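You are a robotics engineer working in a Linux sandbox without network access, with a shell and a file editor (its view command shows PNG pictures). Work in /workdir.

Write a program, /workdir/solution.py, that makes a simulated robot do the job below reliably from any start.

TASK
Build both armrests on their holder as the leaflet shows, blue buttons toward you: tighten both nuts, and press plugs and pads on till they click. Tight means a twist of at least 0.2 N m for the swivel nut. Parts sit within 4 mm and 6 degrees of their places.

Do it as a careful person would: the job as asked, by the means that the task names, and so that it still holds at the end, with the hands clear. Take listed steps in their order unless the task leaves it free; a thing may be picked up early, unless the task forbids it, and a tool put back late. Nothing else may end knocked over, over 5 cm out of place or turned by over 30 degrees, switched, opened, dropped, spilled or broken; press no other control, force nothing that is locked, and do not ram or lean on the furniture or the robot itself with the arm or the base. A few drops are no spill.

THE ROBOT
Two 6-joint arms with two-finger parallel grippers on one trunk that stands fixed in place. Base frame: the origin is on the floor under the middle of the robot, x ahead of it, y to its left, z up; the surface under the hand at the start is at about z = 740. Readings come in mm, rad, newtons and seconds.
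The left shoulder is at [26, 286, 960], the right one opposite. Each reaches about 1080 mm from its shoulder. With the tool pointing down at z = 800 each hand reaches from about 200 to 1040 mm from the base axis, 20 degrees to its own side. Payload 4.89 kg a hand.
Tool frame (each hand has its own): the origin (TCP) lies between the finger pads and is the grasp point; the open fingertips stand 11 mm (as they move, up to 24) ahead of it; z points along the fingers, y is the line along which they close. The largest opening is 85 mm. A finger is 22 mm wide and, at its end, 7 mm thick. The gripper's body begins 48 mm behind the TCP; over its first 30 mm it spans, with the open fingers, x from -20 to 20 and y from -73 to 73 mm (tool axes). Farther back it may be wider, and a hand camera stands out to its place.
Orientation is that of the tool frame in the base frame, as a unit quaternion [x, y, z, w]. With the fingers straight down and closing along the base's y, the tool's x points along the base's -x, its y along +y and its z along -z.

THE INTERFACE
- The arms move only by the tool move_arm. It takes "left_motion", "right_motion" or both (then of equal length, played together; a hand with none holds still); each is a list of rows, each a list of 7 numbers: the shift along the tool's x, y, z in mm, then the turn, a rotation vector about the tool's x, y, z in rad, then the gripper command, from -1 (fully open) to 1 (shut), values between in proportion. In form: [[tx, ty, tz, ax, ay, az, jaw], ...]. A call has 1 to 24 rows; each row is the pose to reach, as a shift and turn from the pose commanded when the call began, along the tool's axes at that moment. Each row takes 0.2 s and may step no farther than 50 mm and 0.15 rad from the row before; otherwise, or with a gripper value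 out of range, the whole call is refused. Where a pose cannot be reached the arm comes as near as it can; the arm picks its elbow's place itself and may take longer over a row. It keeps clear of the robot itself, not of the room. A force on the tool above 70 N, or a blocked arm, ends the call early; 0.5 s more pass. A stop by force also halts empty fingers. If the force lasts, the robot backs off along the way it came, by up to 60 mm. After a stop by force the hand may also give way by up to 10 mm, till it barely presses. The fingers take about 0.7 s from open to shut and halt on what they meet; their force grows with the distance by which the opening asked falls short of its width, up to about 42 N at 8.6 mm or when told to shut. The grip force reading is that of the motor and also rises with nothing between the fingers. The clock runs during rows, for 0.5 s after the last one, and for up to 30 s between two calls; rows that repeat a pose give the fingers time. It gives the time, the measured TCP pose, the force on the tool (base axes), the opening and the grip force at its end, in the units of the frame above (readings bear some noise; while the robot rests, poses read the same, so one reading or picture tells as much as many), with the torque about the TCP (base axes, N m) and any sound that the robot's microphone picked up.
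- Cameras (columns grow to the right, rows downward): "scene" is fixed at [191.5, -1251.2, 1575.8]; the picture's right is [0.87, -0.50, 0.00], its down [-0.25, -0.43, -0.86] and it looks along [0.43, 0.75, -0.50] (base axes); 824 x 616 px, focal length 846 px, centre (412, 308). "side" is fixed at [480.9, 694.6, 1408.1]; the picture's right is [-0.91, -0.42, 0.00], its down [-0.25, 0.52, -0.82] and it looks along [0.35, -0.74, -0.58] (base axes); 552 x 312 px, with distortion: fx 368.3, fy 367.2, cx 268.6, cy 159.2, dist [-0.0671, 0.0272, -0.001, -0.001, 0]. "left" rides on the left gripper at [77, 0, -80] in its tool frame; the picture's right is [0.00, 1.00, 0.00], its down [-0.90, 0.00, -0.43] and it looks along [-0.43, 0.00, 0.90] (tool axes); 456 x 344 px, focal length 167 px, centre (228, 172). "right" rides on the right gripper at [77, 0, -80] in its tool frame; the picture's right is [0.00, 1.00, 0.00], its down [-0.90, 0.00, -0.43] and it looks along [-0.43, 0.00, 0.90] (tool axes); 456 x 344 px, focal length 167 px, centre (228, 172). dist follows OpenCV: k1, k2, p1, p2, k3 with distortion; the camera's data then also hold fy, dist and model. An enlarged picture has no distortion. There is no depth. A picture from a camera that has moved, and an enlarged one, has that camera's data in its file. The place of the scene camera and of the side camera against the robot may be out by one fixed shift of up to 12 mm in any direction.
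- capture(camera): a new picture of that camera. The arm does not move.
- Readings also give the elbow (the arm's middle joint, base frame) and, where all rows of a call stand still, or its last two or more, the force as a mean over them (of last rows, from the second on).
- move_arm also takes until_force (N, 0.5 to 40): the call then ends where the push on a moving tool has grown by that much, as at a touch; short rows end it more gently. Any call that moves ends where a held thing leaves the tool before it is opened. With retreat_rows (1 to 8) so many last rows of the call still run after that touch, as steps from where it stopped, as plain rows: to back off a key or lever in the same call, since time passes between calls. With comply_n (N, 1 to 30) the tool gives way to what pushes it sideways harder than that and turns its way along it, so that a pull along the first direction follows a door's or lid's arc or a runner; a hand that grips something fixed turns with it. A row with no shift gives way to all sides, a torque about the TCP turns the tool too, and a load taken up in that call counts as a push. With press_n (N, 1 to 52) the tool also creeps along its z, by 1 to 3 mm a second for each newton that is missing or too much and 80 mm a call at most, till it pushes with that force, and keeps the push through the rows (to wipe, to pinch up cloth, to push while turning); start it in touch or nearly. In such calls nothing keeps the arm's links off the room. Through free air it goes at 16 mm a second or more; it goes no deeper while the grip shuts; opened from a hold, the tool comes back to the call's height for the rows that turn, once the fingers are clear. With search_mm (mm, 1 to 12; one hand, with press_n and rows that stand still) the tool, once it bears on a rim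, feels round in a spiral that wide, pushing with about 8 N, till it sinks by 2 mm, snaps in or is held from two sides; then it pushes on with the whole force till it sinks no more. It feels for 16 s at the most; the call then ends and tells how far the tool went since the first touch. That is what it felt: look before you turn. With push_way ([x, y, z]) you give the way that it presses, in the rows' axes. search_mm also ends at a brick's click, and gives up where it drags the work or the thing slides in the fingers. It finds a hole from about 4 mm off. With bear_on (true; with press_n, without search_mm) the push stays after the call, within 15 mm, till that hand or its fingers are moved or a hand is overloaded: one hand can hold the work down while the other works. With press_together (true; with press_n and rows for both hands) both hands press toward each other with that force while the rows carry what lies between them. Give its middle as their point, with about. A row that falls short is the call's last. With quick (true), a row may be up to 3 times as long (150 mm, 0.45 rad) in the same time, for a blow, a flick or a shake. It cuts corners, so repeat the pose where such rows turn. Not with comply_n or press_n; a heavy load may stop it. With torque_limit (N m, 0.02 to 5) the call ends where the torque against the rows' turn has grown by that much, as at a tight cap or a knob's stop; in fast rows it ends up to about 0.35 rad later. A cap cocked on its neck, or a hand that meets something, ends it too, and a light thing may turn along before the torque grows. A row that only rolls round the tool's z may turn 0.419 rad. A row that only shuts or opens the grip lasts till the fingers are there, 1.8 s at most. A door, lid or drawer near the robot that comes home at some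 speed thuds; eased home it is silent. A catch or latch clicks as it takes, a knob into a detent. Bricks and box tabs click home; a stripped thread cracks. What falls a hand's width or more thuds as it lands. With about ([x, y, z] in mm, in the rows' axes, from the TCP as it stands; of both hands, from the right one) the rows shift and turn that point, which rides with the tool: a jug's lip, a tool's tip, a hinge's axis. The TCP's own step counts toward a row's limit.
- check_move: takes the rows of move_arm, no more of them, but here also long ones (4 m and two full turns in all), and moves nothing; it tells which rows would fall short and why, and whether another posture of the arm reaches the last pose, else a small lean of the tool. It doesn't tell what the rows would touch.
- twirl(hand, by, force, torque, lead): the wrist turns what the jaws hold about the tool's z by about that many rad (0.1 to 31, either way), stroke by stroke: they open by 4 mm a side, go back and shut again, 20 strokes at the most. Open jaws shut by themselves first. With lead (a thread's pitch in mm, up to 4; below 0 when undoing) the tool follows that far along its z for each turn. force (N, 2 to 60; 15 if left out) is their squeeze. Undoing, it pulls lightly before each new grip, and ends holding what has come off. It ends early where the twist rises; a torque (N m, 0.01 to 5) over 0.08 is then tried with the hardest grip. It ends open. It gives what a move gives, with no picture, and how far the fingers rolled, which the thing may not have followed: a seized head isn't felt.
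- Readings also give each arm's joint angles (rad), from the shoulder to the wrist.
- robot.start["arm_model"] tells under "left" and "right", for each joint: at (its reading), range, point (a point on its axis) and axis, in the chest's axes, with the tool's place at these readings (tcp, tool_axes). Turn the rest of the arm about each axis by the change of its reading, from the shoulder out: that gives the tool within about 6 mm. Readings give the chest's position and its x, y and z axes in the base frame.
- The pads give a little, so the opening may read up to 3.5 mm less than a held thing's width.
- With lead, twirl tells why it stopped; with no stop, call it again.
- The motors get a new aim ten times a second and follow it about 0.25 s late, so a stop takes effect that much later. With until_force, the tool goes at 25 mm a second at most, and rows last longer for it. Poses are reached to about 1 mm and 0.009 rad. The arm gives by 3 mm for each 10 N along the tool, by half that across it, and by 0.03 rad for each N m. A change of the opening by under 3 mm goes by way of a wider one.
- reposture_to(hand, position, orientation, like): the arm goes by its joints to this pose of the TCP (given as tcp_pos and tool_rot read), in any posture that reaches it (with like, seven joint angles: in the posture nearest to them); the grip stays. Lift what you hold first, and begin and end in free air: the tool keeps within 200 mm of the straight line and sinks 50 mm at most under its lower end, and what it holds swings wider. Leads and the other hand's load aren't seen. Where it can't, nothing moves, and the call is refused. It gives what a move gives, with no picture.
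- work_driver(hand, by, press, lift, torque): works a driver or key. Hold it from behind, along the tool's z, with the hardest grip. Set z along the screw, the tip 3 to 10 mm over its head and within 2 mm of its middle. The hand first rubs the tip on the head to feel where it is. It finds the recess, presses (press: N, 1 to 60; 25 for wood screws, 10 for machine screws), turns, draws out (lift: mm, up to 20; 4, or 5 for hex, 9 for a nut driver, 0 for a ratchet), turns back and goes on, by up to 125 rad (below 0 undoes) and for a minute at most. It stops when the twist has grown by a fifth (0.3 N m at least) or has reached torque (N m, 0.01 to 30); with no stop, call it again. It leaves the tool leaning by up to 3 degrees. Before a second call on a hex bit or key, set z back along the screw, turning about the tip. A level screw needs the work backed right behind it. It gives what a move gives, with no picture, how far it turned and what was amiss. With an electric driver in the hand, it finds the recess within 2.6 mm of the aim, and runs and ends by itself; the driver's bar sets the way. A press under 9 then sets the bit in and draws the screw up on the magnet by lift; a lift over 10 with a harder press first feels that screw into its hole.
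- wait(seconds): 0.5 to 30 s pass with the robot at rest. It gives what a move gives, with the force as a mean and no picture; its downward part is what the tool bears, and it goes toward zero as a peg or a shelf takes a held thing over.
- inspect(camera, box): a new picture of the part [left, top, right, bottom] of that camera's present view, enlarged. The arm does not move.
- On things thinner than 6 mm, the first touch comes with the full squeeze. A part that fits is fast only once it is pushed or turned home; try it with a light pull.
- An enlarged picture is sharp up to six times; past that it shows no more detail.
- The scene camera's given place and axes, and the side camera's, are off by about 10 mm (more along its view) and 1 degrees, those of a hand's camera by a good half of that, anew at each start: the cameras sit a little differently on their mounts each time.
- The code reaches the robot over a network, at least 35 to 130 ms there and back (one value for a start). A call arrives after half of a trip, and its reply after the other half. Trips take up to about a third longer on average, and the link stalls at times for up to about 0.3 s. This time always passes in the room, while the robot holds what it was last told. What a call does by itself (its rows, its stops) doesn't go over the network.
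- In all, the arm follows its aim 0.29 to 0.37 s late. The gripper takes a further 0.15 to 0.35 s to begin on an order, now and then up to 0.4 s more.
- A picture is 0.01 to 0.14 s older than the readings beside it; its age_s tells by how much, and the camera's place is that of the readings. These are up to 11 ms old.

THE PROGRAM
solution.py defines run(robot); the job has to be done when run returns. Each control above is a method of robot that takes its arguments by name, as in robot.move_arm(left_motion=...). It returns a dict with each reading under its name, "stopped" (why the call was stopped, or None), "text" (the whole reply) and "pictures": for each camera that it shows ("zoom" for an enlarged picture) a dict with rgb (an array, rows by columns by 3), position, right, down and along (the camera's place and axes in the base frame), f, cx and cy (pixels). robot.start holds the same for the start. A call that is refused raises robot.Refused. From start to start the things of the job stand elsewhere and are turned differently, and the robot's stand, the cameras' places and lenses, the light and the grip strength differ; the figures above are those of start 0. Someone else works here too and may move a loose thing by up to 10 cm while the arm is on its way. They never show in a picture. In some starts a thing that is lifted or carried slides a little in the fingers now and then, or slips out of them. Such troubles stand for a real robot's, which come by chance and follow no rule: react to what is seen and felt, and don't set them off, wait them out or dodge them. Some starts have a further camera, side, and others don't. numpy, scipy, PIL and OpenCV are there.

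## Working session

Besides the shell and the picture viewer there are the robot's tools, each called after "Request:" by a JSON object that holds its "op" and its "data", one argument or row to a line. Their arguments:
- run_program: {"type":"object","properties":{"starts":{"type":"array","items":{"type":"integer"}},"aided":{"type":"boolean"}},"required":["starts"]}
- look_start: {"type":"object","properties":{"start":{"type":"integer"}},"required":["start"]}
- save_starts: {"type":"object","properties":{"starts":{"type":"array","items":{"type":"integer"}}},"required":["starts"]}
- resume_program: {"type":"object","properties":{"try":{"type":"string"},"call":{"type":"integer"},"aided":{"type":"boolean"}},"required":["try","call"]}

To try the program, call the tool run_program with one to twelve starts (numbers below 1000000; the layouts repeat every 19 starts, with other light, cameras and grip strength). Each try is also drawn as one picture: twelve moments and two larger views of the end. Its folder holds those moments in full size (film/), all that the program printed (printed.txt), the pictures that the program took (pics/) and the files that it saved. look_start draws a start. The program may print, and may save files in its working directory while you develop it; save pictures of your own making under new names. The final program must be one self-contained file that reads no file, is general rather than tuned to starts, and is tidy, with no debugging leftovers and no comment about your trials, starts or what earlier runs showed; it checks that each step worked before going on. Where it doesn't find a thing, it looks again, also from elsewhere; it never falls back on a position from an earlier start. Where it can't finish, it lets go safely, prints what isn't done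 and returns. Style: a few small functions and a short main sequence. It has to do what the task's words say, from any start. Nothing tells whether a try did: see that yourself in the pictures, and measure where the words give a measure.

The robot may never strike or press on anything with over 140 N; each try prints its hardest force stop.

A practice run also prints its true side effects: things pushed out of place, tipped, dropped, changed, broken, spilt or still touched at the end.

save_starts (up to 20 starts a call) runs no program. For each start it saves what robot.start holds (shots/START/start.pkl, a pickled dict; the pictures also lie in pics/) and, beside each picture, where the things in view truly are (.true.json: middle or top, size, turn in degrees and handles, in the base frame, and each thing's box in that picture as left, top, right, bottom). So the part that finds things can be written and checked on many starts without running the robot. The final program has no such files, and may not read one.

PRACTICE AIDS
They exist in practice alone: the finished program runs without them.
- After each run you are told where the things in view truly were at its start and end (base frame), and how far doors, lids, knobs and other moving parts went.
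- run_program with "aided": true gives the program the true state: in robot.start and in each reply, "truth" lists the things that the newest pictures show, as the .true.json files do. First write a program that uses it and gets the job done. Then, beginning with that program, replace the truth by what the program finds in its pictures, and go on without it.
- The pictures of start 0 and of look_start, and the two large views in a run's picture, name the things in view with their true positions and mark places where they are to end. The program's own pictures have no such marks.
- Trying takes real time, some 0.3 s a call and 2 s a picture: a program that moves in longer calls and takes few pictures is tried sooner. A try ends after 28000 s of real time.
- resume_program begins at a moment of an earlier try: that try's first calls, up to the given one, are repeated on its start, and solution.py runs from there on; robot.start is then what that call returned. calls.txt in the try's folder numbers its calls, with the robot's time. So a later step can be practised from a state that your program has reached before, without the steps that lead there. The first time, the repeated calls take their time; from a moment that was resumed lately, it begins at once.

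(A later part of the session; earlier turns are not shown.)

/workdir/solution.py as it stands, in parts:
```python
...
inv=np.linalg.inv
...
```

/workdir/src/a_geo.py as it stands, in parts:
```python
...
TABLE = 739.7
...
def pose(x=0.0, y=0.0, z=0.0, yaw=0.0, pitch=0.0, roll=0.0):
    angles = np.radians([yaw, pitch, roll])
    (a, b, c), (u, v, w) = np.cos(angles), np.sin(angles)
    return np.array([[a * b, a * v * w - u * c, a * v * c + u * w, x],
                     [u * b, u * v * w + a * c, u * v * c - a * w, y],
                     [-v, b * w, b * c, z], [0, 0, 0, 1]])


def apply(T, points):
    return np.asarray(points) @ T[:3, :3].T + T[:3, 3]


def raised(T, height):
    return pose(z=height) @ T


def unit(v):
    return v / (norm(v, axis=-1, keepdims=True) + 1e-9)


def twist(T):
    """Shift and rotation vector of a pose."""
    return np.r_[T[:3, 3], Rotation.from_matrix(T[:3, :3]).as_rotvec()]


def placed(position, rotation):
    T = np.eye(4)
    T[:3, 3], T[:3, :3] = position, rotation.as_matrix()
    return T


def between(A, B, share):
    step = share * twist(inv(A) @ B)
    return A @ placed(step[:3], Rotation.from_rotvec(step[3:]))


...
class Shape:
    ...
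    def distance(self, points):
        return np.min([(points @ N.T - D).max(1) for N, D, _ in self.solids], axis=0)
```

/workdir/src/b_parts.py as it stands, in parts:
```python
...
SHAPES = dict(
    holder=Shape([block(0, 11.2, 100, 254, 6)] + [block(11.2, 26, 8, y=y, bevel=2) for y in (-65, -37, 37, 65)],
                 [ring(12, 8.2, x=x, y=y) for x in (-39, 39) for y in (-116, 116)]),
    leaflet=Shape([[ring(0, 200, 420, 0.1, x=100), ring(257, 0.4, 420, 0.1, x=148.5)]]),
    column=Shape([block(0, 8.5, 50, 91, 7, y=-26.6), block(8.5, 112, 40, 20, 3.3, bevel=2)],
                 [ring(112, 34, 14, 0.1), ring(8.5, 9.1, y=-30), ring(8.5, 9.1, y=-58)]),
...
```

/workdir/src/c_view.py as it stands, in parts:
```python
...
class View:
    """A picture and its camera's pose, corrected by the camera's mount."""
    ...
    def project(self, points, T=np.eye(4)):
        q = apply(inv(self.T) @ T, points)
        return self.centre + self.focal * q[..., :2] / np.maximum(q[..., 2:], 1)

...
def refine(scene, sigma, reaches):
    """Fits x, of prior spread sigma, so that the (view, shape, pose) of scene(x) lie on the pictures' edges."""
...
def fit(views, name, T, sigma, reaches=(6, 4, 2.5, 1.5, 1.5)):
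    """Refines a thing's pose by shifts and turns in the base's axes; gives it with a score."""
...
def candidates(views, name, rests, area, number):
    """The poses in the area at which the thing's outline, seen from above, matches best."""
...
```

```bash
cd /workdir/src; cat >> c_view.py <<'EOF'

def colour(view, name, T):
    """A thing's lightness, redness and yellowness against what lies around it."""
    mask = np.zeros(view.rgb.shape[:2], np.uint8)
    cv2.fillConvexPoly(mask, cv2.convexHull(view.project(SHAPES[name].solids[0][2], T).round().astype(np.int32)), 1)
    around = cv2.dilate(mask, np.ones((81, 81))) > mask
    if not (mask.any() and around.any()):
        return np.zeros(3)
    r, g, b = np.log((np.median(view.rgb[mask > 0], 0) + 20) / (np.median(view.rgb[around], 0) + 20))
    return np.array([(r + g + b) / 3, r - g, g - b])

EOF
cat > d_arm.py <<'EOF'

# ---------------------------------------------------------------- moving

OPEN = 85.0
CAMERA = placed([77, 0, -80], Rotation.from_matrix([[0, -0.9022, -0.4312], [1, 0, 0], [0, -0.4312, 0.9022]]))


@dataclass(eq=False)
class Thing:
    name: str
    T: np.ndarray = None


def fingertip(opening):
    """How far the fingertips stand ahead of the TCP."""
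    return np.sqrt(57.5 ** 2 - (opening / 2 - 5.5) ** 2) - 33


@lru_cache(None)
def hand_balls(opening):
    """Rows of x, y, z and radius that cover the gripper and its camera, in the tool's frame."""
    y, z = opening / 2, fingertip(opening)
    finger = [(x, y + out, z - back, 2.5) for x in (-11, 0, 11) for out in (0, 7) for back in (2.5, 12, 22)]
    finger += [(0, y + 13, z - 32, 14), (0, y / 2 + 36, z - 56, 20), (0, 52, -72, 23)]
    finger += [(x, out, -56, 8) for x in (-12, 0, 12) for out in (0, 14, 28)]
    body = [(0, 0, -back, 42) for back in (105, 140, 175, 210, 270)]
    body += [(-36, 0, -100, 26), (82, 0, -97, 26), (50, 0, -115, 18)]
    return np.r_[finger, np.multiply(finger, [1, -1, 1, 1]), body]


def posture(side, T):
    """For tool poses: the reach to spare, the arm's bearing, the last joint's angle and points along the links."""
    shoulder = np.array([60, 420 * side, 960])
    wrist = T[..., :3, 3] - 242 * T[..., :3, 2]
    x, y = wrist[..., 0] - shoulder[0], wrist[..., 1] - shoulder[1]
    bearing = np.arctan2(y, x) + np.arcsin(134 * side / np.hypot(x, y).clip(135))
    across = np.stack([-np.sin(bearing), np.cos(bearing), 0 * bearing], -1)
    ahead = unit(np.cross(T[..., :3, 2], across))
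    roll = np.arctan2((T[..., :3, 1] * ahead).sum(-1), -(T[..., :3, 0] * ahead).sum(-1))
    bend = wrist - 100 * ahead
    end = bend + 134 * side * across
    span = norm(end - shoulder, axis=-1)
    rise = np.sqrt((817 ** 2 - span ** 2).clip(0))[..., None] / 2
    elbow = (shoulder + end) / 2 + rise * np.cross(unit(end - shoulder), across)
    links = [wrist, (wrist + bend) / 2, bend, (bend + end) / 2] + [end + (elbow - end) * k / 7 for k in range(8)]
    return 817 - span, np.degrees(bearing), np.degrees(roll), np.stack(links, -2)


def within_reach(side, T):
    """The poses, drawn toward the shoulder as far as the arm needs."""
    T = np.array(T)
    for _ in range(4):
        lack = (2 - posture(side, T)[0]).clip(0)
        T[..., :2, 3] -= lack[..., None] * unit(T[..., :2, 3] - [60, 420 * side])
    return T


def sweep(side, A, B):
    """Closely spaced poses from A to B, turning the way round that the wrist allows."""
    start = Rotation.from_matrix(A[:3, :3])
    turn = Rotation.from_matrix(B[:3, :3]) * start.inv()
    yaw = 2 * np.arctan2(*turn.as_quat()[2:])
    swing = (Rotation.from_rotvec([0, 0, -yaw]) * turn).as_rotvec()
    _, bearing, roll, _ = posture(side, np.array([A, B]))
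    yaw += 2 * np.pi * round((np.diff(bearing - roll)[0] - np.degrees(yaw)) / 360)
    shift = B[:3, 3] - A[:3, 3]
    share = np.linspace(0, 1, 2 + int(max(norm(shift) / 12, np.hypot(yaw, norm(swing)) / 0.04)))[:, None]
    path = np.tile(A, (len(share), 1, 1))
    path[:, :3, 3] += share * shift
    path[:, :3, :3] = (Rotation.from_rotvec(share * [0, 0, yaw]) * Rotation.from_rotvec(share * swing) * start).as_matrix()
    return within_reach(side, path)


def is_clear(side, path, opening, things, margin=0.0, load=None):
    """Whether the arm, with the points of its load, keeps off the table and the things all along the path."""
    _, _, roll, links = posture(side, path)
    local = hand_balls(round(opening))
    if load is not None:
        local = np.r_[local, np.c_[load, np.zeros(len(load))]]
    centres = np.concatenate([local[:, :3] @ path[:, :3, :3].transpose(0, 2, 1) + path[:, None, :3, 3], links], 1)
    room = np.tile(np.r_[local[:, 3], np.full(links.shape[1], 50)], len(path)) + margin
    centres = centres.reshape(-1, 3)
    if np.abs(roll).max() > 171 or (centres[:, 2] - room).min() < TABLE:
        return False
    for thing in things:
        shape = SHAPES[thing.name]
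        near = norm(centres - apply(thing.T, shape.middle), axis=1) < shape.radius + room
        if near.any() and (shape.distance(apply(inv(thing.T), centres[near])) < room[near]).any():
            return False
    return True


def route(side, A, B, opening, things, load=None):
    """The lowest clear way from A to B as three legs: up, across and down. None if there is none."""
    rises = (0, 25, 50, 80, 120, 170, 220, 280)
    for margin in (20, 8):
        for first, last in sorted(product(rises, rises), key=sum):
            up, down = within_reach(side, [raised(A, first), raised(B, last)])
            legs = [sweep(side, A, up), sweep(side, up, down), sweep(side, down, B)]
            if (is_clear(side, legs[1], opening, things, margin, load)
                    and all(is_clear(side, leg, opening, things, -3, load) for leg in legs[::2])):
                return legs
    return None


class Arm:
    def __init__(self, robot, name, side):
        self.robot, self.name, self.side = robot, name, side
        self.opening, self.mount, self.heard = OPEN, np.eye(4), ""
        self.read(robot.start)
        self.aim = self.T

    def read(self, reply):
        self.T = placed(reply[self.name + "_tcp_pos"], Rotation.from_quat(reply[self.name + "_tool_rot"]))
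        self.width, self.force = reply[self.name + "_grip_width"], np.array(reply[self.name + "_ft_force"])
        self.heard += "".join(line for line in reply["text"].splitlines() if line.startswith("heard"))
        return reply

    def play(self, poses, **options):
        """Runs the poses as rows, and tells whether they ran without a stop."""
        for k in range(0, len(poses), 20):
            batch = poses[k:k + 20]
            rows = [[*twist(inv(self.aim) @ T).tolist(), float(1 - 2 * self.opening / OPEN)] for T in batch]
            if self.read(self.robot.move_arm(**{self.name + "_motion": rows}, **options))["stopped"]:
                self.aim = self.T
                return False
            self.aim = batch[-1]
        self.aim = between(self.aim, self.T, 1 if {"press_n", "comply_n"} & set(options) else 0.35)
        return True

    def follow(self, legs, step=45, rest=0, **options):
        """Runs along closely spaced poses in rows of up to step mm, pausing between the legs."""
        poses, last = [], self.aim
        for leg in (leg for leg in legs if len(legs) == 1 or not np.allclose(leg[0], leg[-1], atol=0.01)):
            poses += poses[-1:]
            for T, following in zip(leg, [*leg[1:], None]):
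                jump = None if following is None else twist(inv(last) @ following)
                if jump is None or norm(jump[:3]) > step or norm(jump[3:]) > 0.13:
                    count = int(np.ceil(norm(T[:3, 3] - last[:3, 3]) / step))
                    poses += [between(last, T, k / count) for k in range(1, count)] + [T]
                    last = T
        return self.play(poses + [last] * (rest or not poses), **options)

    def go(self, goal, step=45, rest=0, **options):
        return self.follow([sweep(self.side, self.aim, goal)], step, rest, **options)

    def grip(self, opening):
        self.opening = min(opening, OPEN)
        return self.play([self.aim])

    def view(self, point, radius):
        """A picture of the hand's camera, enlarged to show that far round the point."""
        q = apply(inv(self.T @ CAMERA), point)
        half = np.array([228 / 172, 1]) * np.clip(167 * radius * norm(q) / q[2] ** 2, 29, 172)
        centre = np.clip([228, 172] + 167 * q[:2] / q[2], half, [456, 344] - half)
        reply = self.robot.inspect(camera=self.name, box=[*(centre - half).tolist(), *(centre + half).tolist()])
        return View(reply["pictures"]["zoom"], self.mount)


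def sight_pose(side, point, distance, turn=0, lean=-10, off=8):
    """A tool pose whose camera sees the point beside the fingers; it leans outward as far as reach needs."""
    bearing = np.degrees(np.arctan2(point[1] - 420 * side, point[0] - 60)) + 8 * side
    T = pose(0, 0, 0, bearing + turn, 180 - lean - off) @ pose(z=-distance) @ pose(pitch=off) @ inv(pose(*CAMERA[:3, 3]))
    options = [pose(*point, bearing, -more) @ pose(yaw=-bearing) @ T for more in range(0, 62, 2)]
    return next((T for T in options if posture(side, T)[0] > 10), within_reach(side, options[-1]))

EOF
cat > t_survey.py <<'EOF'
import pickle
np.set_printoptions(precision=2,suppress=True,linewidth=170)
OUT=[]
_view=Arm.view
def view(self,point,radius,tag=None):
    v=_view(self,point,radius); OUT.append(dict(arm=self.name,tag=tag,rgb=v.rgb,position=v.given[:3,3],right=v.given[:3,0],down=v.given[:3,1],along=v.given[:3,2],f=v.focal,cx=v.centre[0]+.5,cy=v.centre[1]+.5)); return v
Arm.view=view
def park(a): a.go(pose(420,500*a.side,1080,0,180))
def calibrate(arm,H):
    views=[]
    for turn,lean,off in ((0,30,5),(80,0,15),(0,-20,15),(-80,0,10)):
        arm.go(sight_pose(arm.side,H[:3,3],340,turn,lean,off),rest=2); views.append(arm.view(H[:3,3],140,'cal'))
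    def scene(x):
        for v in views: v.T=v.given@pose(*x[:6])
        return [(v,SHAPES['holder'],H@pose(*x[6:])) for v in views]
    x,s=refine(scene,[4,4,4,1,1,1,10,10,.3,3],(14,9,6,4,2.5,1.5,1.5)); print('cal',x,round(s,2),(H@pose(*x[6:]))[:3,3])
    arm.mount=pose(*x[:6]); return H@pose(*x[6:])
def main(robot):
    L,R=Arm(robot,'left',1),Arm(robot,'right',-1)
    park(L)
    P=np.array([800,-50,TABLE]); R.go(sight_pose(-1,P,520),rest=2); v=R.view(P,220,'holder')
    c=[fit([v],'holder',T,(5,5,0,3),(4,3,2,1.5)) for T in candidates([v],'holder',[pose(z=TABLE,yaw=y) for y in range(-90,90,5)],np.array([[600,-300],[1000,200.]]),5)]
    H=max(c,key=lambda c:c[1]*(colour(v,'holder',c[0])[2]>.06))[0]
    for a in (R,L):
        H=calibrate(a,H)
        pts=[(x,y) for y in ((-90,-355,-620) if a.side<0 else (175,440)) for x in (540,780,1020)]; pts[3:6]=pts[3:6][::-1]
        for x,y in pts:
            P=np.array([x,y,TABLE]); T=sight_pose(a.side,P,480)
            if not a.go(T,rest=2): print('stop',P)
            a.view(P,200,'survey')
            if norm(a.T[:3,3]-T[:3,3])>4: print('short',P,a.T[:3,3]-T[:3,3])
        park(a)
    OUT.append(dict(tag='end',H=H,left=L.mount,right=R.mount))
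def run(robot):
    try: main(robot)
    finally: pickle.dump(OUT,open('views.pkl','wb'))
EOF
cat a_geo.py b_parts.py c_view.py d_arm.py t_survey.py > ../solution.py; cd ..; python -c "
from solution import *
for side in (1,-1):
  for P in [(880,-50),(740,-160),(800,60)]:
    for turn,lean,off in ((0,30,5),(80,0,15),(0,-20,15),(-80,0,10)):
      T=sight_pose(side,np.array([*P,TABLE]),340,turn,lean,off); print(side,P,T[:3,3],T[:3,2],np.array(posture(side,T)[:3]))
for y in (-90,-355,-620):
  for x in (540,780,1020):
      T=sight_pose(-1,np.array([x,y,TABLE]),480); print(x,y,T[:3,3],T[:3,2],(T@CAMERA)[:3,3],np.array(posture(-1,T)[:3]))
print(posture(1,pose(536.7,161.7,1072.1,0,180))[3][[4,-1]])
"
```

```text
1 (880, -50) [798.   -17.17 987.43] [ 0.46 -0.19 -0.87] [150.66 -21.63   0.17]
1 (880, -50) [834.18 -43.32 984.01] [ 0.16 -0.06 -0.98] [ 26.31 -22.38 -80.56]
1 (880, -50) [837.79 -33.1  984.17] [ 0.13 -0.05 -0.99] [ 19.44 -21.66   0.16]
1 (880, -50) [835.2  -51.11 991.2 ] [ 0.16 -0.06 -0.98] [ 19.31 -22.84  78.99]
1 (740, -160) [ 665.47 -112.59  987.43] [ 0.42 -0.27 -0.87] [200.66 -31.65   0.71]
1 (740, -160) [ 717.96 -158.82  987.38] [ 0.06 -0.04 -1.  ] [ 23.2  -32.54 -80.08]
1 (740, -160) [ 723.41 -149.45  987.58] [ 0.03 -0.02 -1.  ] [ 16.   -31.82   0.64]
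1 (740, -160) [ 718.13 -167.05  994.13] [ 0.06 -0.04 -1.  ] [ 15.6  -33.    79.46]
1 (800, 60) [715.96  87.21 987.43] [ 0.48 -0.15 -0.87] [269.13 -16.09   1.6 ]
1 (800, 60) [794.85  50.28 988.11] [ 0.  0. -1.] [ 55.84 -17.33 -79.39]
1 (800, 60) [814.3   55.37 987.9 ] [-0.1   0.03 -0.99] [ 14.01 -16.64   1.3 ]
1 (800, 60) [797.52  42.21 994.53] [ 0.  0. -1.] [ 47.83 -17.82  80.13]
-1 (880, -50) [795.21 -74.77 987.43] [ 0.48  0.14 -0.87] [194.98  15.55  -0.64]
-1 (880, -50) [864.58 -65.79 987.38] [ 0.07  0.02 -1.  ] [ 20.61  14.97 -81.31]
-1 (880, -50) [861.13 -55.51 987.58] [ 0.03  0.01 -1.  ] [10.41 15.7  -0.58]
-1 (880, -50) [870.88 -71.09 994.13] [ 0.07  0.02 -1.  ] [14.88 14.52 78.23]
-1 (740, -160) [ 653.91 -179.76  987.43] [ 0.49  0.11 -0.87] [359.61   9.24  -3.19]
-1 (740, -160) [ 740.56 -170.98  988.11] [-0.  0. -1.] [147.87   9.44 -83.48]
-1 (740, -160) [ 796.43 -147.05  981.52] [-0.27 -0.06 -0.96] [20.67 10.7  -2.13]
-1 (740, -160) [ 747.   -176.54  994.53] [-0.  0. -1.] [141.38   8.92  75.99]
-1 (800, 60) [719.92  22.71 987.43] [ 0.45  0.21 -0.87] [212.02  24.    -0.84]
-1 (800, 60) [794.98  45.72 987.9 ] [ 0.03  0.01 -1.  ] [ 19.9   23.49 -81.48]
-1 (800, 60) [782.18  51.7  987.58] [ 0.03  0.01 -1.  ] [27.18 24.21 -0.76]
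-1 (800, 60) [802.23  41.53 994.49] [ 0.03  0.01 -1.  ] [13.96 23.04 78.07]
540 -90 [ 610.42  -54.88 1127.25] [-0.16 -0.08 -0.98] [ 554.99  -82.52 1219.41] [90.41 22.14 -4.31]
780 -90 [ 789.77  -87.08 1135.03] [ 0.  0. -1.] [ 715.99 -109.11 1215.03] [10.04 14.91 -1.72]
1020 -90 [ 896.67 -113.91 1114.67] [ 0.34  0.07 -0.94] [ 798.77 -132.88 1163.51] [31.61 11.49  0.49]
540 -355 [ 618.69 -355.4  1127.25] [-0.17  0.   -0.98] [ 556.75 -355.08 1219.41] [169.32  -6.7   -6.31]
780 -355 [ 817.7  -356.87 1133.35] [-0.07  0.   -1.  ] [ 746.56 -353.34 1218.53] [28.98 -5.33 -2.48]
1020 -355 [ 934.48 -348.83 1125.75] [ 0.24 -0.02 -0.97] [ 840.65 -342.06 1184.75] [12.08 -4.13 -0.01]
540 -620 [ 607.72 -660.08 1127.25] [-0.15  0.09 -0.98] [ 554.42 -628.53 1219.41] [141.27 -36.21  -5.51]
780 -620 [ 801.99 -629.57 1134.43] [-0.03  0.01 -1.  ] [ 734.   -599.97 1217.07] [ 28.19 -25.76  -2.23]
1020 -620 [ 926.68 -586.46 1122.52] [ 0.26 -0.09 -0.96] [ 836.27 -553.97 1178.2 ] [ 17.94 -19.59   0.17]
[[ 472.47  316.07 1314.1 ]
 [  79.81  415.01 1367.99]]
```

Request:
{"op": "run_program", "data": {
  "starts": [57,58,59,60,61,62,63,64,65,66],
  "aided": true
}}

```text
start 57: the program ran to its end; ended at 86 s after 52 calls; force stops 0; side effects: none; picture: runs/012_start57/film.png
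truly, at the start (base frame, mm): armrest column middle [1041.0, 284.0, 796.0], turned 158.0 degrees; guide collar middle [864.0, 236.0, 748.0], turned 62.0 degrees; armrest sleeve middle [854.0, 348.0, 821.0], turned 2.0 degrees; swivel latch middle [719.0, 41.0, 753.0], turned 51.0 degrees; swivel disc middle [661.0, -25.0, 744.0], turned 126.0 degrees; swivel plate middle [948.0, 107.0, 749.0], turned -91.0 degrees; brass spacer middle [710.0, 232.0, 744.0], turned -167.0 degrees; armrest column middle [1006.0, -613.0, 796.0], turned 54.0 degrees; guide collar middle [745.0, -409.0, 748.0], turned 68.0 degrees; armrest sleeve middle [856.0, -696.0, 821.0], turned 54.0 degrees; swivel latch middle [929.0, -498.0, 753.0], turned 110.0 degrees; swivel disc middle [839.0, -464.0, 744.0], turned -144.0 degrees; swivel plate middle [895.0, -370.0, 749.0], turned 103.0 degrees; brass spacer middle [682.0, -309.0, 744.0], turned 3.0 degrees; glide plug middle [630.0, 202.0, 750.0], turned -161.0 degrees; swivel nut middle [772.0, 282.0, 747.0], turned -164.0 degrees
truly, at the end (base frame, mm): armrest column middle [1041.0, 284.0, 796.0], turned 158.0 degrees; guide collar middle [864.0, 236.0, 748.0], turned 62.0 degrees; armrest sleeve middle [854.0, 348.0, 821.0], turned 2.0 degrees; swivel latch middle [719.0, 41.0, 753.0], turned 51.0 degrees; swivel disc middle [661.0, -25.0, 744.0], turned 126.0 degrees; swivel plate middle [948.0, 107.0, 749.0], turned -91.0 degrees; brass spacer middle [710.0, 232.0, 744.0], turned -167.0 degrees; armrest column middle [1006.0, -613.0, 796.0], turned 54.0 degrees; guide collar middle [745.0, -409.0, 748.0], turned 68.0 degrees; armrest sleeve middle [856.0, -696.0, 821.0], turned 54.0 degrees; swivel latch middle [929.0,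 -498.0, 753.0], turned 110.0 degrees; swivel disc middle [839.0, -464.0, 744.0], turned -144.0 degrees; swivel plate middle [895.0, -370.0, 749.0], turned 103.0 degrees; brass spacer middle [682.0, -309.0, 744.0], turned 3.0 degrees; glide plug middle [630.0, 202.0, 750.0], turned -161.0 degrees; swivel nut middle [772.0, 282.0, 747.0], turned -164.0 degrees
cal [ 3.06 -1.57 -6.91 -0.11 -0.18 -0.15 -2.39 -0.26 -0.4  -0.11] 0.55 [ 800.04 -160.05  739.3 ]
short [1020.  -620.   739.7] [-2.88  2.66  0.98]
cal [ 2.8   2.33  0.49 -0.03  0.13 -0.2  -0.31  0.38  0.67  0.3 ] 0.51 [ 799.73 -159.68  739.97]

start 58: the program ran to its end; ended at 81 s after 51 calls; force stops 0; side effects: none; picture: runs/012_start58/film.png
truly, at the start (base frame, mm): armrest column middle [1027.0, 386.0, 796.0], turned -153.0 degrees; guide collar middle [562.0, 174.0, 748.0], turned 72.0 degrees; armrest sleeve middle [852.0, 440.0, 821.0], turned -114.0 degrees; swivel latch middle [712.0, -3.0, 753.0], turned -62.0 degrees; swivel disc middle [657.0, 398.0, 744.0], turned -33.0 degrees; swivel plate middle [793.0, 285.0, 749.0], turned -97.0 degrees; brass spacer middle [596.0, 319.0, 744.0], turned -69.0 degrees; armrest column middle [939.0, -45.0, 796.0], turned -73.0 degrees; guide collar middle [616.0, -328.0, 748.0], turned 17.0 degrees; armrest sleeve middle [957.0, -419.0, 821.0], turned 53.0 degrees; swivel latch middle [830.0, -497.0, 753.0], turned 135.0 degrees; swivel disc middle [838.0, -394.0, 744.0], turned 65.0 degrees; swivel plate middle [942.0, -290.0, 749.0], turned -68.0 degrees; brass spacer middle [675.0, -222.0, 744.0], turned 114.0 degrees; glide plug middle [632.0, -17.0, 750.0], turned 109.0 degrees; swivel nut middle [920.0, 342.0, 747.0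], turned 22.0 degrees
truly, at the end (base frame, mm): armrest column middle [1027.0, 386.0, 796.0], turned -153.0 degrees; guide collar middle [562.0, 174.0, 748.0], turned 72.0 degrees; armrest sleeve middle [852.0, 440.0, 821.0], turned -114.0 degrees; swivel latch middle [712.0, -3.0, 753.0], turned -62.0 degrees; swivel disc middle [657.0, 398.0, 744.0], turned -33.0 degrees; swivel plate middle [793.0, 285.0, 749.0], turned -97.0 degrees; brass spacer middle [596.0, 319.0, 744.0], turned -69.0 degrees; armrest column middle [939.0, -45.0, 796.0], turned -73.0 degrees; guide collar middle [616.0, -328.0, 748.0], turned 17.0 degrees; armrest sleeve middle [957.0, -419.0, 821.0], turned 53.0 degrees; swivel latch middle [830.0, -497.0, 753.0], turned 135.0 degrees; swivel disc middle [838.0, -394.0, 744.0], turned 65.0 degrees; swivel plate middle [942.0, -290.0, 749.0], turned -68.0 degrees; brass spacer middle [675.0, -222.0, 744.0], turned 114.0 degrees; glide plug middle [632.0, -17.0, 750.0], turned 109.0 degrees; swivel nut middle [920.0, 342.0, 747.0], turned 22.0 degrees
cal [ 3.3  -3.74  7.33 -0.23  0.09  0.29 -4.74  4.29 -0.27  0.28] 0.52 [800.32 -10.05 739.43]
cal [ -3.61   0.81 -16.1   -0.02   0.13  -0.17  -0.49   0.17   0.82  -0.1 ] 0.59 [799.84  -9.87 740.24]

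start 59: the program ran to its end; ended at 84 s after 52 calls; force stops 0; side effects: none; picture: runs/012_start59/film.png
truly, at the start (base frame, mm): armrest column middle [545.0, 158.0, 796.0], turned -8.0 degrees; guide collar middle [663.0, 1.0, 748.0], turned 114.0 degrees; armrest sleeve middle [975.0, 289.0, 821.0], turned -12.0 degrees; swivel latch middle [746.0, 275.0, 753.0], turned 81.0 degrees; swivel disc middle [896.0, 188.0, 744.0], turned -142.0 degrees; swivel plate middle [1027.0, 101.0, 749.0], turned -98.0 degrees; brass spacer middle [864.0, 276.0, 744.0], turned -71.0 degrees; armrest column middle [1008.0, -479.0, 796.0], turned -104.0 degrees; guide collar middle [644.0, -231.0, 748.0], turned -96.0 degrees; armrest sleeve middle [647.0, -628.0, 821.0], turned 21.0 degrees; swivel latch middle [567.0, -402.0, 753.0], turned -27.0 degrees; swivel disc middle [604.0, -491.0, 744.0], turned -51.0 degrees; swivel plate middle [846.0, -444.0, 749.0], turned -85.0 degrees; brass spacer middle [646.0, -387.0, 744.0], turned -138.0 degrees; glide plug middle [789.0, 109.0, 750.0], turned 47.0 degrees; swivel nut middle [517.0, 247.0, 747.0], turned -133.0 degrees
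truly, at the end (base frame, mm): armrest column middle [545.0, 158.0, 796.0], turned -8.0 degrees; guide collar middle [663.0, 1.0, 748.0], turned 114.0 degrees; armrest sleeve middle [975.0, 289.0, 821.0], turned -12.0 degrees; swivel latch middle [746.0, 275.0, 753.0], turned 81.0 degrees; swivel disc middle [896.0, 188.0, 744.0], turned -142.0 degrees; swivel plate middle [1027.0, 101.0, 749.0], turned -98.0 degrees; brass spacer middle [864.0, 276.0, 744.0], turned -71.0 degrees; armrest column middle [1008.0, -479.0, 796.0], turned -104.0 degrees; guide collar middle [644.0, -231.0, 748.0], turned -96.0 degrees; armrest sleeve middle [647.0, -628.0, 821.0], turned 21.0 degrees; swivel latch middle [567.0, -402.0, 753.0], turned -27.0 degrees; swivel disc middle [604.0, -491.0, 744.0], turned -51.0 degrees; swivel plate middle [846.0, -444.0, 749.0], turned -85.0 degrees; brass spacer middle [646.0, -387.0, 744.0], turned -138.0 degrees; glide plug middle [789.0, 109.0, 750.0], turned 47.0 degrees; swivel nut middle [517.0, 247.0, 747.0], turned -133.0 degrees
cal [-3.03  0.76 -1.94  0.07  0.22  0.07  0.15 -1.85 -0.64  0.1 ] 0.59 [ 749.5  -160.72  739.06]
cal [-6.64  2.67 -2.44 -0.66  0.79  0.53  0.22 -0.03  0.75  0.35] 0.55 [ 749.73 -160.75  739.81]

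start 60: the program ran to its end; ended at 80 s after 51 calls; force stops 0; side effects: none; picture: runs/012_start60/film.png
truly, at the start (base frame, mm): armrest column middle [1063.0, 382.0, 796.0], turned -153.0 degrees; guide collar middle [712.0, 34.0, 748.0], turned -43.0 degrees; armrest sleeve middle [901.0, 380.0, 821.0], turned 138.0 degrees; swivel latch middle [791.0, 129.0, 753.0], turned -69.0 degrees; swivel disc middle [584.0, 311.0, 744.0], turned -99.0 degrees; swivel plate middle [953.0, 259.0, 749.0], turned -90.0 degrees; brass spacer middle [576.0, 181.0, 744.0], turned 71.0 degrees; armrest column middle [777.0, -197.0, 796.0], turned -17.0 degrees; guide collar middle [608.0, -398.0, 748.0], turned -141.0 degrees; armrest sleeve middle [1069.0, -417.0, 821.0], turned 81.0 degrees; swivel latch middle [761.0, -351.0, 753.0], turned -63.0 degrees; swivel disc middle [826.0, -417.0, 744.0], turned 114.0 degrees; swivel plate middle [922.0, -289.0, 749.0], turned -93.0 degrees; brass spacer middle [576.0, -223.0, 744.0], turned -91.0 degrees; glide plug middle [805.0, 415.0, 750.0], turned -3.0 degrees; swivel nut middle [914.0, 512.0, 747.0], turned 97.0 degrees
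truly, at the end (base frame, mm): armrest column middle [1063.0, 382.0, 796.0], turned -153.0 degrees; guide collar middle [712.0, 34.0, 748.0], turned -43.0 degrees; armrest sleeve middle [901.0, 380.0, 821.0], turned 138.0 degrees; swivel latch middle [791.0, 129.0, 753.0], turned -69.0 degrees; swivel disc middle [584.0, 311.0, 744.0], turned -99.0 degrees; swivel plate middle [953.0, 259.0, 749.0], turned -90.0 degrees; brass spacer middle [576.0, 181.0, 744.0], turned 71.0 degrees; armrest column middle [777.0, -197.0, 796.0], turned -17.0 degrees; guide collar middle [608.0, -398.0, 748.0], turned -141.0 degrees; armrest sleeve middle [1069.0, -417.0, 821.0], turned 81.0 degrees; swivel latch middle [761.0, -351.0, 753.0], turned -63.0 degrees; swivel disc middle [826.0, -417.0, 744.0], turned 114.0 degrees; swivel plate middle [922.0, -289.0, 749.0], turned -93.0 degrees; brass spacer middle [576.0, -223.0, 744.0], turned -91.0 degrees; glide plug middle [805.0, 415.0, 750.0], turned -3.0 degrees; swivel nut middle [914.0, 512.0, 747.0], turned 97.0 degrees
cal [-0.2  -2.4  -4.72 -0.59 -0.19  0.09 -4.17 -3.96 -0.37  0.52] 0.57 [849.53 -10.12 739.33]
cal [ 2.    2.62  4.02  0.13  0.02 -0.13  0.11 -0.15  0.33  0.15] 0.56 [849.64 -10.26 739.66]

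start 61: the program ran to its end; ended at 79 s after 51 calls; force stops 0; side effects: none; picture: runs/012_start61/film.png
truly, at the start (base frame, mm): armrest column middle [949.0, 285.0, 796.0], turned -97.0 degrees; guide collar middle [490.0, 144.0, 748.0], turned -59.0 degrees; armrest sleeve middle [823.0, 474.0, 821.0], turned -56.0 degrees; swivel latch middle [673.0, -47.0, 753.0], turned 73.0 degrees; swivel disc middle [589.0, 202.0, 744.0], turned 79.0 degrees; swivel plate middle [704.0, 354.0, 749.0], turned -160.0 degrees; brass spacer middle [909.0, 405.0, 744.0], turned -89.0 degrees; armrest column middle [775.0, -556.0, 796.0], turned 147.0 degrees; guide collar middle [597.0, -49.0, 748.0], turned 71.0 degrees; armrest sleeve middle [690.0, -415.0, 821.0], turned 52.0 degrees; swivel latch middle [479.0, -254.0, 753.0], turned 116.0 degrees; swivel disc middle [1027.0, -314.0, 744.0], turned 130.0 degrees; swivel plate middle [756.0, -286.0, 749.0], turned -88.0 degrees; brass spacer middle [616.0, 60.0, 744.0], turned 37.0 degrees; glide plug middle [886.0, 79.0, 750.0], turned -97.0 degrees; swivel nut middle [586.0, 139.0, 747.0], turned -32.0 degrees
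truly, at the end (base frame, mm): armrest column middle [949.0, 285.0, 796.0], turned -97.0 degrees; guide collar middle [490.0, 144.0, 748.0], turned -59.0 degrees; armrest sleeve middle [823.0, 474.0, 821.0], turned -56.0 degrees; swivel latch middle [673.0, -47.0, 753.0], turned 73.0 degrees; swivel disc middle [589.0, 202.0, 744.0], turned 79.0 degrees; swivel plate middle [704.0, 354.0, 749.0], turned -160.0 degrees; brass spacer middle [909.0, 405.0, 744.0], turned -89.0 degrees; armrest column middle [775.0, -556.0, 796.0], turned 147.0 degrees; guide collar middle [597.0, -49.0, 748.0], turned 71.0 degrees; armrest sleeve middle [690.0, -415.0, 821.0], turned 52.0 degrees; swivel latch middle [479.0, -254.0, 753.0], turned 116.0 degrees; swivel disc middle [1027.0, -314.0, 744.0], turned 130.0 degrees; swivel plate middle [756.0, -286.0, 749.0], turned -88.0 degrees; brass spacer middle [616.0, 60.0, 744.0], turned 37.0 degrees; glide plug middle [886.0, 79.0, 750.0], turned -97.0 degrees; swivel nut middle [586.0, 139.0, 747.0], turned -32.0 degrees
cal [ 0.    3.19  1.84 -0.25 -0.12  0.09  3.12 -0.77 -0.17  0.16] 0.58 [749.65  -9.82 739.53]
cal [ 5.12 -4.8   4.34 -0.64  0.29  0.06  0.1   0.1   0.43  0.2 ] 0.57 [749.74  -9.72 739.96]

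start 62: the program ran to its end; ended at 80 s after 51 calls; force stops 0; side effects: none; picture: runs/012_start62/film.png
truly, at the start (base frame, mm): armrest column middle [901.0, 106.0, 796.0], turned -5.0 degrees; guide collar middle [601.0, 253.0, 748.0], turned 145.0 degrees; armrest sleeve middle [855.0, 371.0, 821.0], turned 28.0 degrees; swivel latch middle [949.0, 33.0, 753.0], turned -83.0 degrees; swivel disc middle [776.0, 178.0, 744.0], turned 16.0 degrees; swivel plate middle [939.0, 198.0, 749.0], turned -94.0 degrees; brass spacer middle [891.0, 9.0, 744.0], turned 6.0 degrees; armrest column middle [691.0, -592.0, 796.0], turned 73.0 degrees; guide collar middle [582.0, -242.0, 748.0], turned 149.0 degrees; armrest sleeve middle [900.0, -532.0, 821.0], turned -98.0 degrees; swivel latch middle [937.0, -8.0, 753.0], turned -152.0 degrees; swivel disc middle [688.0, -308.0, 744.0], turned -139.0 degrees; swivel plate middle [833.0, -372.0, 749.0], turned -43.0 degrees; brass spacer middle [1018.0, -309.0, 744.0], turned -171.0 degrees; glide plug middle [762.0, 310.0, 750.0], turned -117.0 degrees; swivel nut middle [718.0, -6.0, 747.0], turned -33.0 degrees
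truly, at the end (base frame, mm): armrest column middle [901.0, 106.0, 796.0], turned -5.0 degrees; guide collar middle [601.0, 253.0, 748.0], turned 145.0 degrees; armrest sleeve middle [855.0, 371.0, 821.0], turned 28.0 degrees; swivel latch middle [949.0, 33.0, 753.0], turned -83.0 degrees; swivel disc middle [776.0, 178.0, 744.0], turned 16.0 degrees; swivel plate middle [939.0, 198.0, 749.0], turned -94.0 degrees; brass spacer middle [891.0, 9.0, 744.0], turned 6.0 degrees; armrest column middle [691.0, -592.0, 796.0], turned 73.0 degrees; guide collar middle [582.0, -242.0, 748.0], turned 149.0 degrees; armrest sleeve middle [900.0, -532.0, 821.0], turned -98.0 degrees; swivel latch middle [937.0, -8.0, 753.0], turned -152.0 degrees; swivel disc middle [688.0, -308.0, 744.0], turned -139.0 degrees; swivel plate middle [833.0, -372.0, 749.0], turned -43.0 degrees; brass spacer middle [1018.0, -309.0, 744.0], turned -171.0 degrees; glide plug middle [762.0, 310.0, 750.0], turned -117.0 degrees; swivel nut middle [718.0, -6.0, 747.0], turned -33.0 degrees
cal [-3.6   1.29 -2.81  0.05 -0.09  0.08  1.11 -4.04 -0.56 -0.17] 0.5 [800.1  -60.09 739.14]
cal [-3.17 -2.37  1.74 -0.01  0.5  -0.24  0.46  0.35  0.89  0.12] 0.52 [800.55 -59.73 740.03]

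start 63: the program ran to its end; ended at 80 s after 51 calls; force stops 0; side effects: none; picture: runs/012_start63/film.png
truly, at the start (base frame, mm): armrest column middle [997.0, 347.0, 796.0], turned 172.0 degrees; guide collar middle [596.0, 217.0, 748.0], turned -134.0 degrees; armrest sleeve middle [877.0, 481.0, 821.0], turned 70.0 degrees; swivel latch middle [747.0, -148.0, 753.0], turned 171.0 degrees; swivel disc middle [574.0, 336.0, 744.0], turned -2.0 degrees; swivel plate middle [811.0, 304.0, 749.0], turned -106.0 degrees; brass spacer middle [891.0, -77.0, 744.0], turned -102.0 degrees; armrest column middle [767.0, -509.0, 796.0], turned 172.0 degrees; guide collar middle [1019.0, -416.0, 748.0], turned -158.0 degrees; armrest sleeve middle [614.0, -316.0, 821.0], turned -101.0 degrees; swivel latch middle [795.0, -452.0, 753.0], turned -156.0 degrees; swivel disc middle [1013.0, -224.0, 744.0], turned -123.0 degrees; swivel plate middle [827.0, -316.0, 749.0], turned -71.0 degrees; brass spacer middle [553.0, -6.0, 744.0], turned -172.0 degrees; glide plug middle [534.0, 72.0, 750.0], turned -28.0 degrees; swivel nut middle [732.0, 477.0, 747.0], turned -57.0 degrees
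truly, at the end (base frame, mm): armrest column middle [997.0, 347.0, 796.0], turned 172.0 degrees; guide collar middle [596.0, 217.0, 748.0], turned -134.0 degrees; armrest sleeve middle [877.0, 481.0, 821.0], turned 70.0 degrees; swivel latch middle [747.0, -148.0, 753.0], turned 171.0 degrees; swivel disc middle [574.0, 336.0, 744.0], turned -2.0 degrees; swivel plate middle [811.0, 304.0, 749.0], turned -106.0 degrees; brass spacer middle [891.0, -77.0, 744.0], turned -102.0 degrees; armrest column middle [767.0, -509.0, 796.0], turned 172.0 degrees; guide collar middle [1019.0, -416.0, 748.0], turned -158.0 degrees; armrest sleeve middle [614.0, -316.0, 821.0], turned -101.0 degrees; swivel latch middle [795.0, -452.0, 753.0], turned -156.0 degrees; swivel disc middle [1013.0, -224.0, 744.0], turned -123.0 degrees; swivel plate middle [827.0, -316.0, 749.0], turned -71.0 degrees; brass spacer middle [553.0, -6.0, 744.0], turned -172.0 degrees; glide plug middle [534.0, 72.0, 750.0], turned -28.0 degrees; swivel nut middle [732.0, 477.0, 747.0], turned -57.0 degrees
cal [-1.55 -0.72  3.44 -0.17 -0.04 -0.34  4.42 -1.02 -0.45  0.18] 0.52 [749.58 -10.39 739.25]
cal [ 0.83  3.21 -1.08  0.58  0.45  0.09 -0.09  0.22  0.7  -0.06] 0.53 [749.49 -10.16 739.94]

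start 64: the program ran to its end; ended at 76 s after 51 calls; force stops 0; side effects: none; picture: runs/012_start64/film.png
truly, at the start (base frame, mm): armrest column middle [970.0, 482.0, 796.0], turned -121.0 degrees; guide collar middle [642.0, -57.0, 748.0], turned 93.0 degrees; armrest sleeve middle [657.0, 443.0, 821.0], turned -50.0 degrees; swivel latch middle [848.0, 490.0, 753.0], turned -29.0 degrees; swivel disc middle [722.0, 281.0, 744.0], turned -31.0 degrees; swivel plate middle [852.0, 333.0, 749.0], turned -30.0 degrees; brass spacer middle [1022.0, 297.0, 744.0], turned 162.0 degrees; armrest column middle [932.0, -301.0, 796.0], turned 176.0 degrees; guide collar middle [754.0, -467.0, 748.0], turned 11.0 degrees; armrest sleeve middle [900.0, -427.0, 821.0], turned 95.0 degrees; swivel latch middle [600.0, 22.0, 753.0], turned -169.0 degrees; swivel disc middle [554.0, -297.0, 744.0], turned -116.0 degrees; swivel plate middle [728.0, -242.0, 749.0], turned -7.0 degrees; brass spacer middle [808.0, -216.0, 744.0], turned 69.0 degrees; glide plug middle [528.0, 246.0, 750.0], turned -126.0 degrees; swivel nut middle [879.0, 123.0, 747.0], turned 23.0 degrees
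truly, at the end (base frame, mm): armrest column middle [970.0, 482.0, 796.0], turned -121.0 degrees; guide collar middle [642.0, -57.0, 748.0], turned 93.0 degrees; armrest sleeve middle [657.0, 443.0, 821.0], turned -50.0 degrees; swivel latch middle [848.0, 490.0, 753.0], turned -29.0 degrees; swivel disc middle [722.0, 281.0, 744.0], turned -31.0 degrees; swivel plate middle [852.0, 333.0, 749.0], turned -30.0 degrees; brass spacer middle [1022.0, 297.0, 744.0], turned 162.0 degrees; armrest column middle [932.0, -301.0, 796.0], turned 176.0 degrees; guide collar middle [754.0, -467.0, 748.0], turned 11.0 degrees; armrest sleeve middle [900.0, -427.0, 821.0], turned 95.0 degrees; swivel latch middle [600.0, 22.0, 753.0], turned -169.0 degrees; swivel disc middle [554.0, -297.0, 744.0], turned -116.0 degrees; swivel plate middle [728.0, -242.0, 749.0], turned -7.0 degrees; brass spacer middle [808.0, -216.0, 744.0], turned 69.0 degrees; glide plug middle [528.0, 246.0, 750.0], turned -126.0 degrees; swivel nut middle [879.0, 123.0, 747.0], turned 23.0 degrees
cal [ 1.81 -5.42  5.57  0.31 -0.51  0.   -1.66 -1.23 -0.35 -0.56] 0.52 [750.36  39.34 739.35]
cal [-0.53  0.14 -5.81  0.04 -0.21  0.45  0.02  0.37  0.73  0.25] 0.53 [750.39  39.71 740.08]

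start 65: the program ran to its end; ended at 84 s after 51 calls; force stops 0; side effects: none; picture: runs/012_start65/film.png
truly, at the start (base frame, mm): armrest column middle [918.0, 297.0, 796.0], turned 12.0 degrees; guide collar middle [541.0, 78.0, 748.0], turned 51.0 degrees; armrest sleeve middle [760.0, 482.0, 821.0], turned 25.0 degrees; swivel latch middle [610.0, 298.0, 753.0], turned 103.0 degrees; swivel disc middle [900.0, -74.0, 744.0], turned -44.0 degrees; swivel plate middle [753.0, 277.0, 749.0], turned -11.0 degrees; brass spacer middle [649.0, -169.0, 744.0], turned 26.0 degrees; armrest column middle [789.0, -518.0, 796.0], turned 56.0 degrees; guide collar middle [542.0, -281.0, 748.0], turned 39.0 degrees; armrest sleeve middle [1011.0, -373.0, 821.0], turned 95.0 degrees; swivel latch middle [620.0, -33.0, 753.0], turned -101.0 degrees; swivel disc middle [661.0, -504.0, 744.0], turned 62.0 degrees; swivel plate middle [804.0, -364.0, 749.0], turned -115.0 degrees; brass spacer middle [829.0, -48.0, 744.0], turned -156.0 degrees; glide plug middle [614.0, 55.0, 750.0], turned 143.0 degrees; swivel nut middle [587.0, 153.0, 747.0], turned 175.0 degrees
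truly, at the end (base frame, mm): armrest column middle [918.0, 297.0, 796.0], turned 12.0 degrees; guide collar middle [541.0, 78.0, 748.0], turned 51.0 degrees; armrest sleeve middle [760.0, 482.0, 821.0], turned 25.0 degrees; swivel latch middle [610.0, 298.0, 753.0], turned 103.0 degrees; swivel disc middle [900.0, -74.0, 744.0], turned -44.0 degrees; swivel plate middle [753.0, 277.0, 749.0], turned -11.0 degrees; brass spacer middle [649.0, -169.0, 744.0], turned 26.0 degrees; armrest column middle [789.0, -518.0, 796.0], turned 56.0 degrees; guide collar middle [542.0, -281.0, 748.0], turned 39.0 degrees; armrest sleeve middle [1011.0, -373.0, 821.0], turned 95.0 degrees; swivel latch middle [620.0, -33.0, 753.0], turned -101.0 degrees; swivel disc middle [661.0, -504.0, 744.0], turned 62.0 degrees; swivel plate middle [804.0, -364.0, 749.0], turned -115.0 degrees; brass spacer middle [829.0, -48.0, 744.0], turned -156.0 degrees; glide plug middle [614.0, 55.0, 750.0], turned 143.0 degrees; swivel nut middle [587.0, 153.0, 747.0], turned 175.0 degrees
cal [ -1.91   9.42 -10.61   0.12   0.42   0.31  -0.65   6.38  -0.28  -0.08] 0.57 [749.71 -60.41 739.42]
cal [ 0.93  4.16  0.34 -0.19 -0.09  0.22  0.36  0.14  0.45  0.21] 0.52 [750.08 -60.27 739.87]

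start 66: the program ran to its end; ended at 81 s after 51 calls; force stops 0; side effects: none; picture: runs/012_start66/film.png
truly, at the start (base frame, mm): armrest column middle [993.0, 281.0, 796.0], turned -96.0 degrees; guide collar middle [632.0, 160.0, 748.0], turned 0.0 degrees; armrest sleeve middle [841.0, 438.0, 821.0], turned 134.0 degrees; swivel latch middle [778.0, 143.0, 753.0], turned 101.0 degrees; swivel disc middle [604.0, 275.0, 744.0], turned 44.0 degrees; swivel plate middle [911.0, 170.0, 749.0], turned -103.0 degrees; brass spacer middle [597.0, -147.0, 744.0], turned 169.0 degrees; armrest column middle [719.0, -613.0, 796.0], turned -120.0 degrees; guide collar middle [911.0, -575.0, 748.0], turned -34.0 degrees; armrest sleeve middle [1015.0, -483.0, 821.0], turned 64.0 degrees; swivel latch middle [563.0, -309.0, 753.0], turned 4.0 degrees; swivel disc middle [810.0, -633.0, 744.0], turned 66.0 degrees; swivel plate middle [859.0, -427.0, 749.0], turned 63.0 degrees; brass spacer middle [825.0, -105.0, 744.0], turned -96.0 degrees; glide plug middle [604.0, -66.0, 750.0], turned -59.0 degrees; swivel nut middle [879.0, -15.0, 747.0], turned 170.0 degrees
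truly, at the end (base frame, mm): armrest column middle [993.0, 281.0, 796.0], turned -96.0 degrees; guide collar middle [632.0, 160.0, 748.0], turned 0.0 degrees; armrest sleeve middle [841.0, 438.0, 821.0], turned 134.0 degrees; swivel latch middle [778.0, 143.0, 753.0], turned 101.0 degrees; swivel disc middle [604.0, 275.0, 744.0], turned 44.0 degrees; swivel plate middle [911.0, 170.0, 749.0], turned -103.0 degrees; brass spacer middle [597.0, -147.0, 744.0], turned 169.0 degrees; armrest column middle [719.0, -613.0, 796.0], turned -120.0 degrees; guide collar middle [911.0, -575.0, 748.0], turned -34.0 degrees; armrest sleeve middle [1015.0, -483.0, 821.0], turned 64.0 degrees; swivel latch middle [563.0, -309.0, 753.0], turned 4.0 degrees; swivel disc middle [810.0, -633.0, 744.0], turned 66.0 degrees; swivel plate middle [859.0, -427.0, 749.0], turned 63.0 degrees; brass spacer middle [825.0, -105.0, 744.0], turned -96.0 degrees; glide plug middle [604.0, -66.0, 750.0], turned -59.0 degrees; swivel nut middle [879.0, -15.0, 747.0], turned 170.0 degrees
cal [ 1.71 -0.05  5.29  0.06 -0.12 -0.39  5.08  3.39 -0.37 -0.11] 0.56 [ 749.98 -109.94  739.33]
cal [-3.04 -0.59  4.99  0.29  0.26 -0.09  0.33  0.05  0.56 -0.14] 0.45 [ 750.31 -109.89  739.89]
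```

```bash
cd /workdir; ls runs
```

```text
002_start0
003_start0
005_start0
006_start0
007_start0
008_start0
009_start0
010_start0
011_start19
011_start38
012_start57
012_start58
012_start59
012_start60
012_start61
012_start62
012_start63
012_start64
012_start65
012_start66
```

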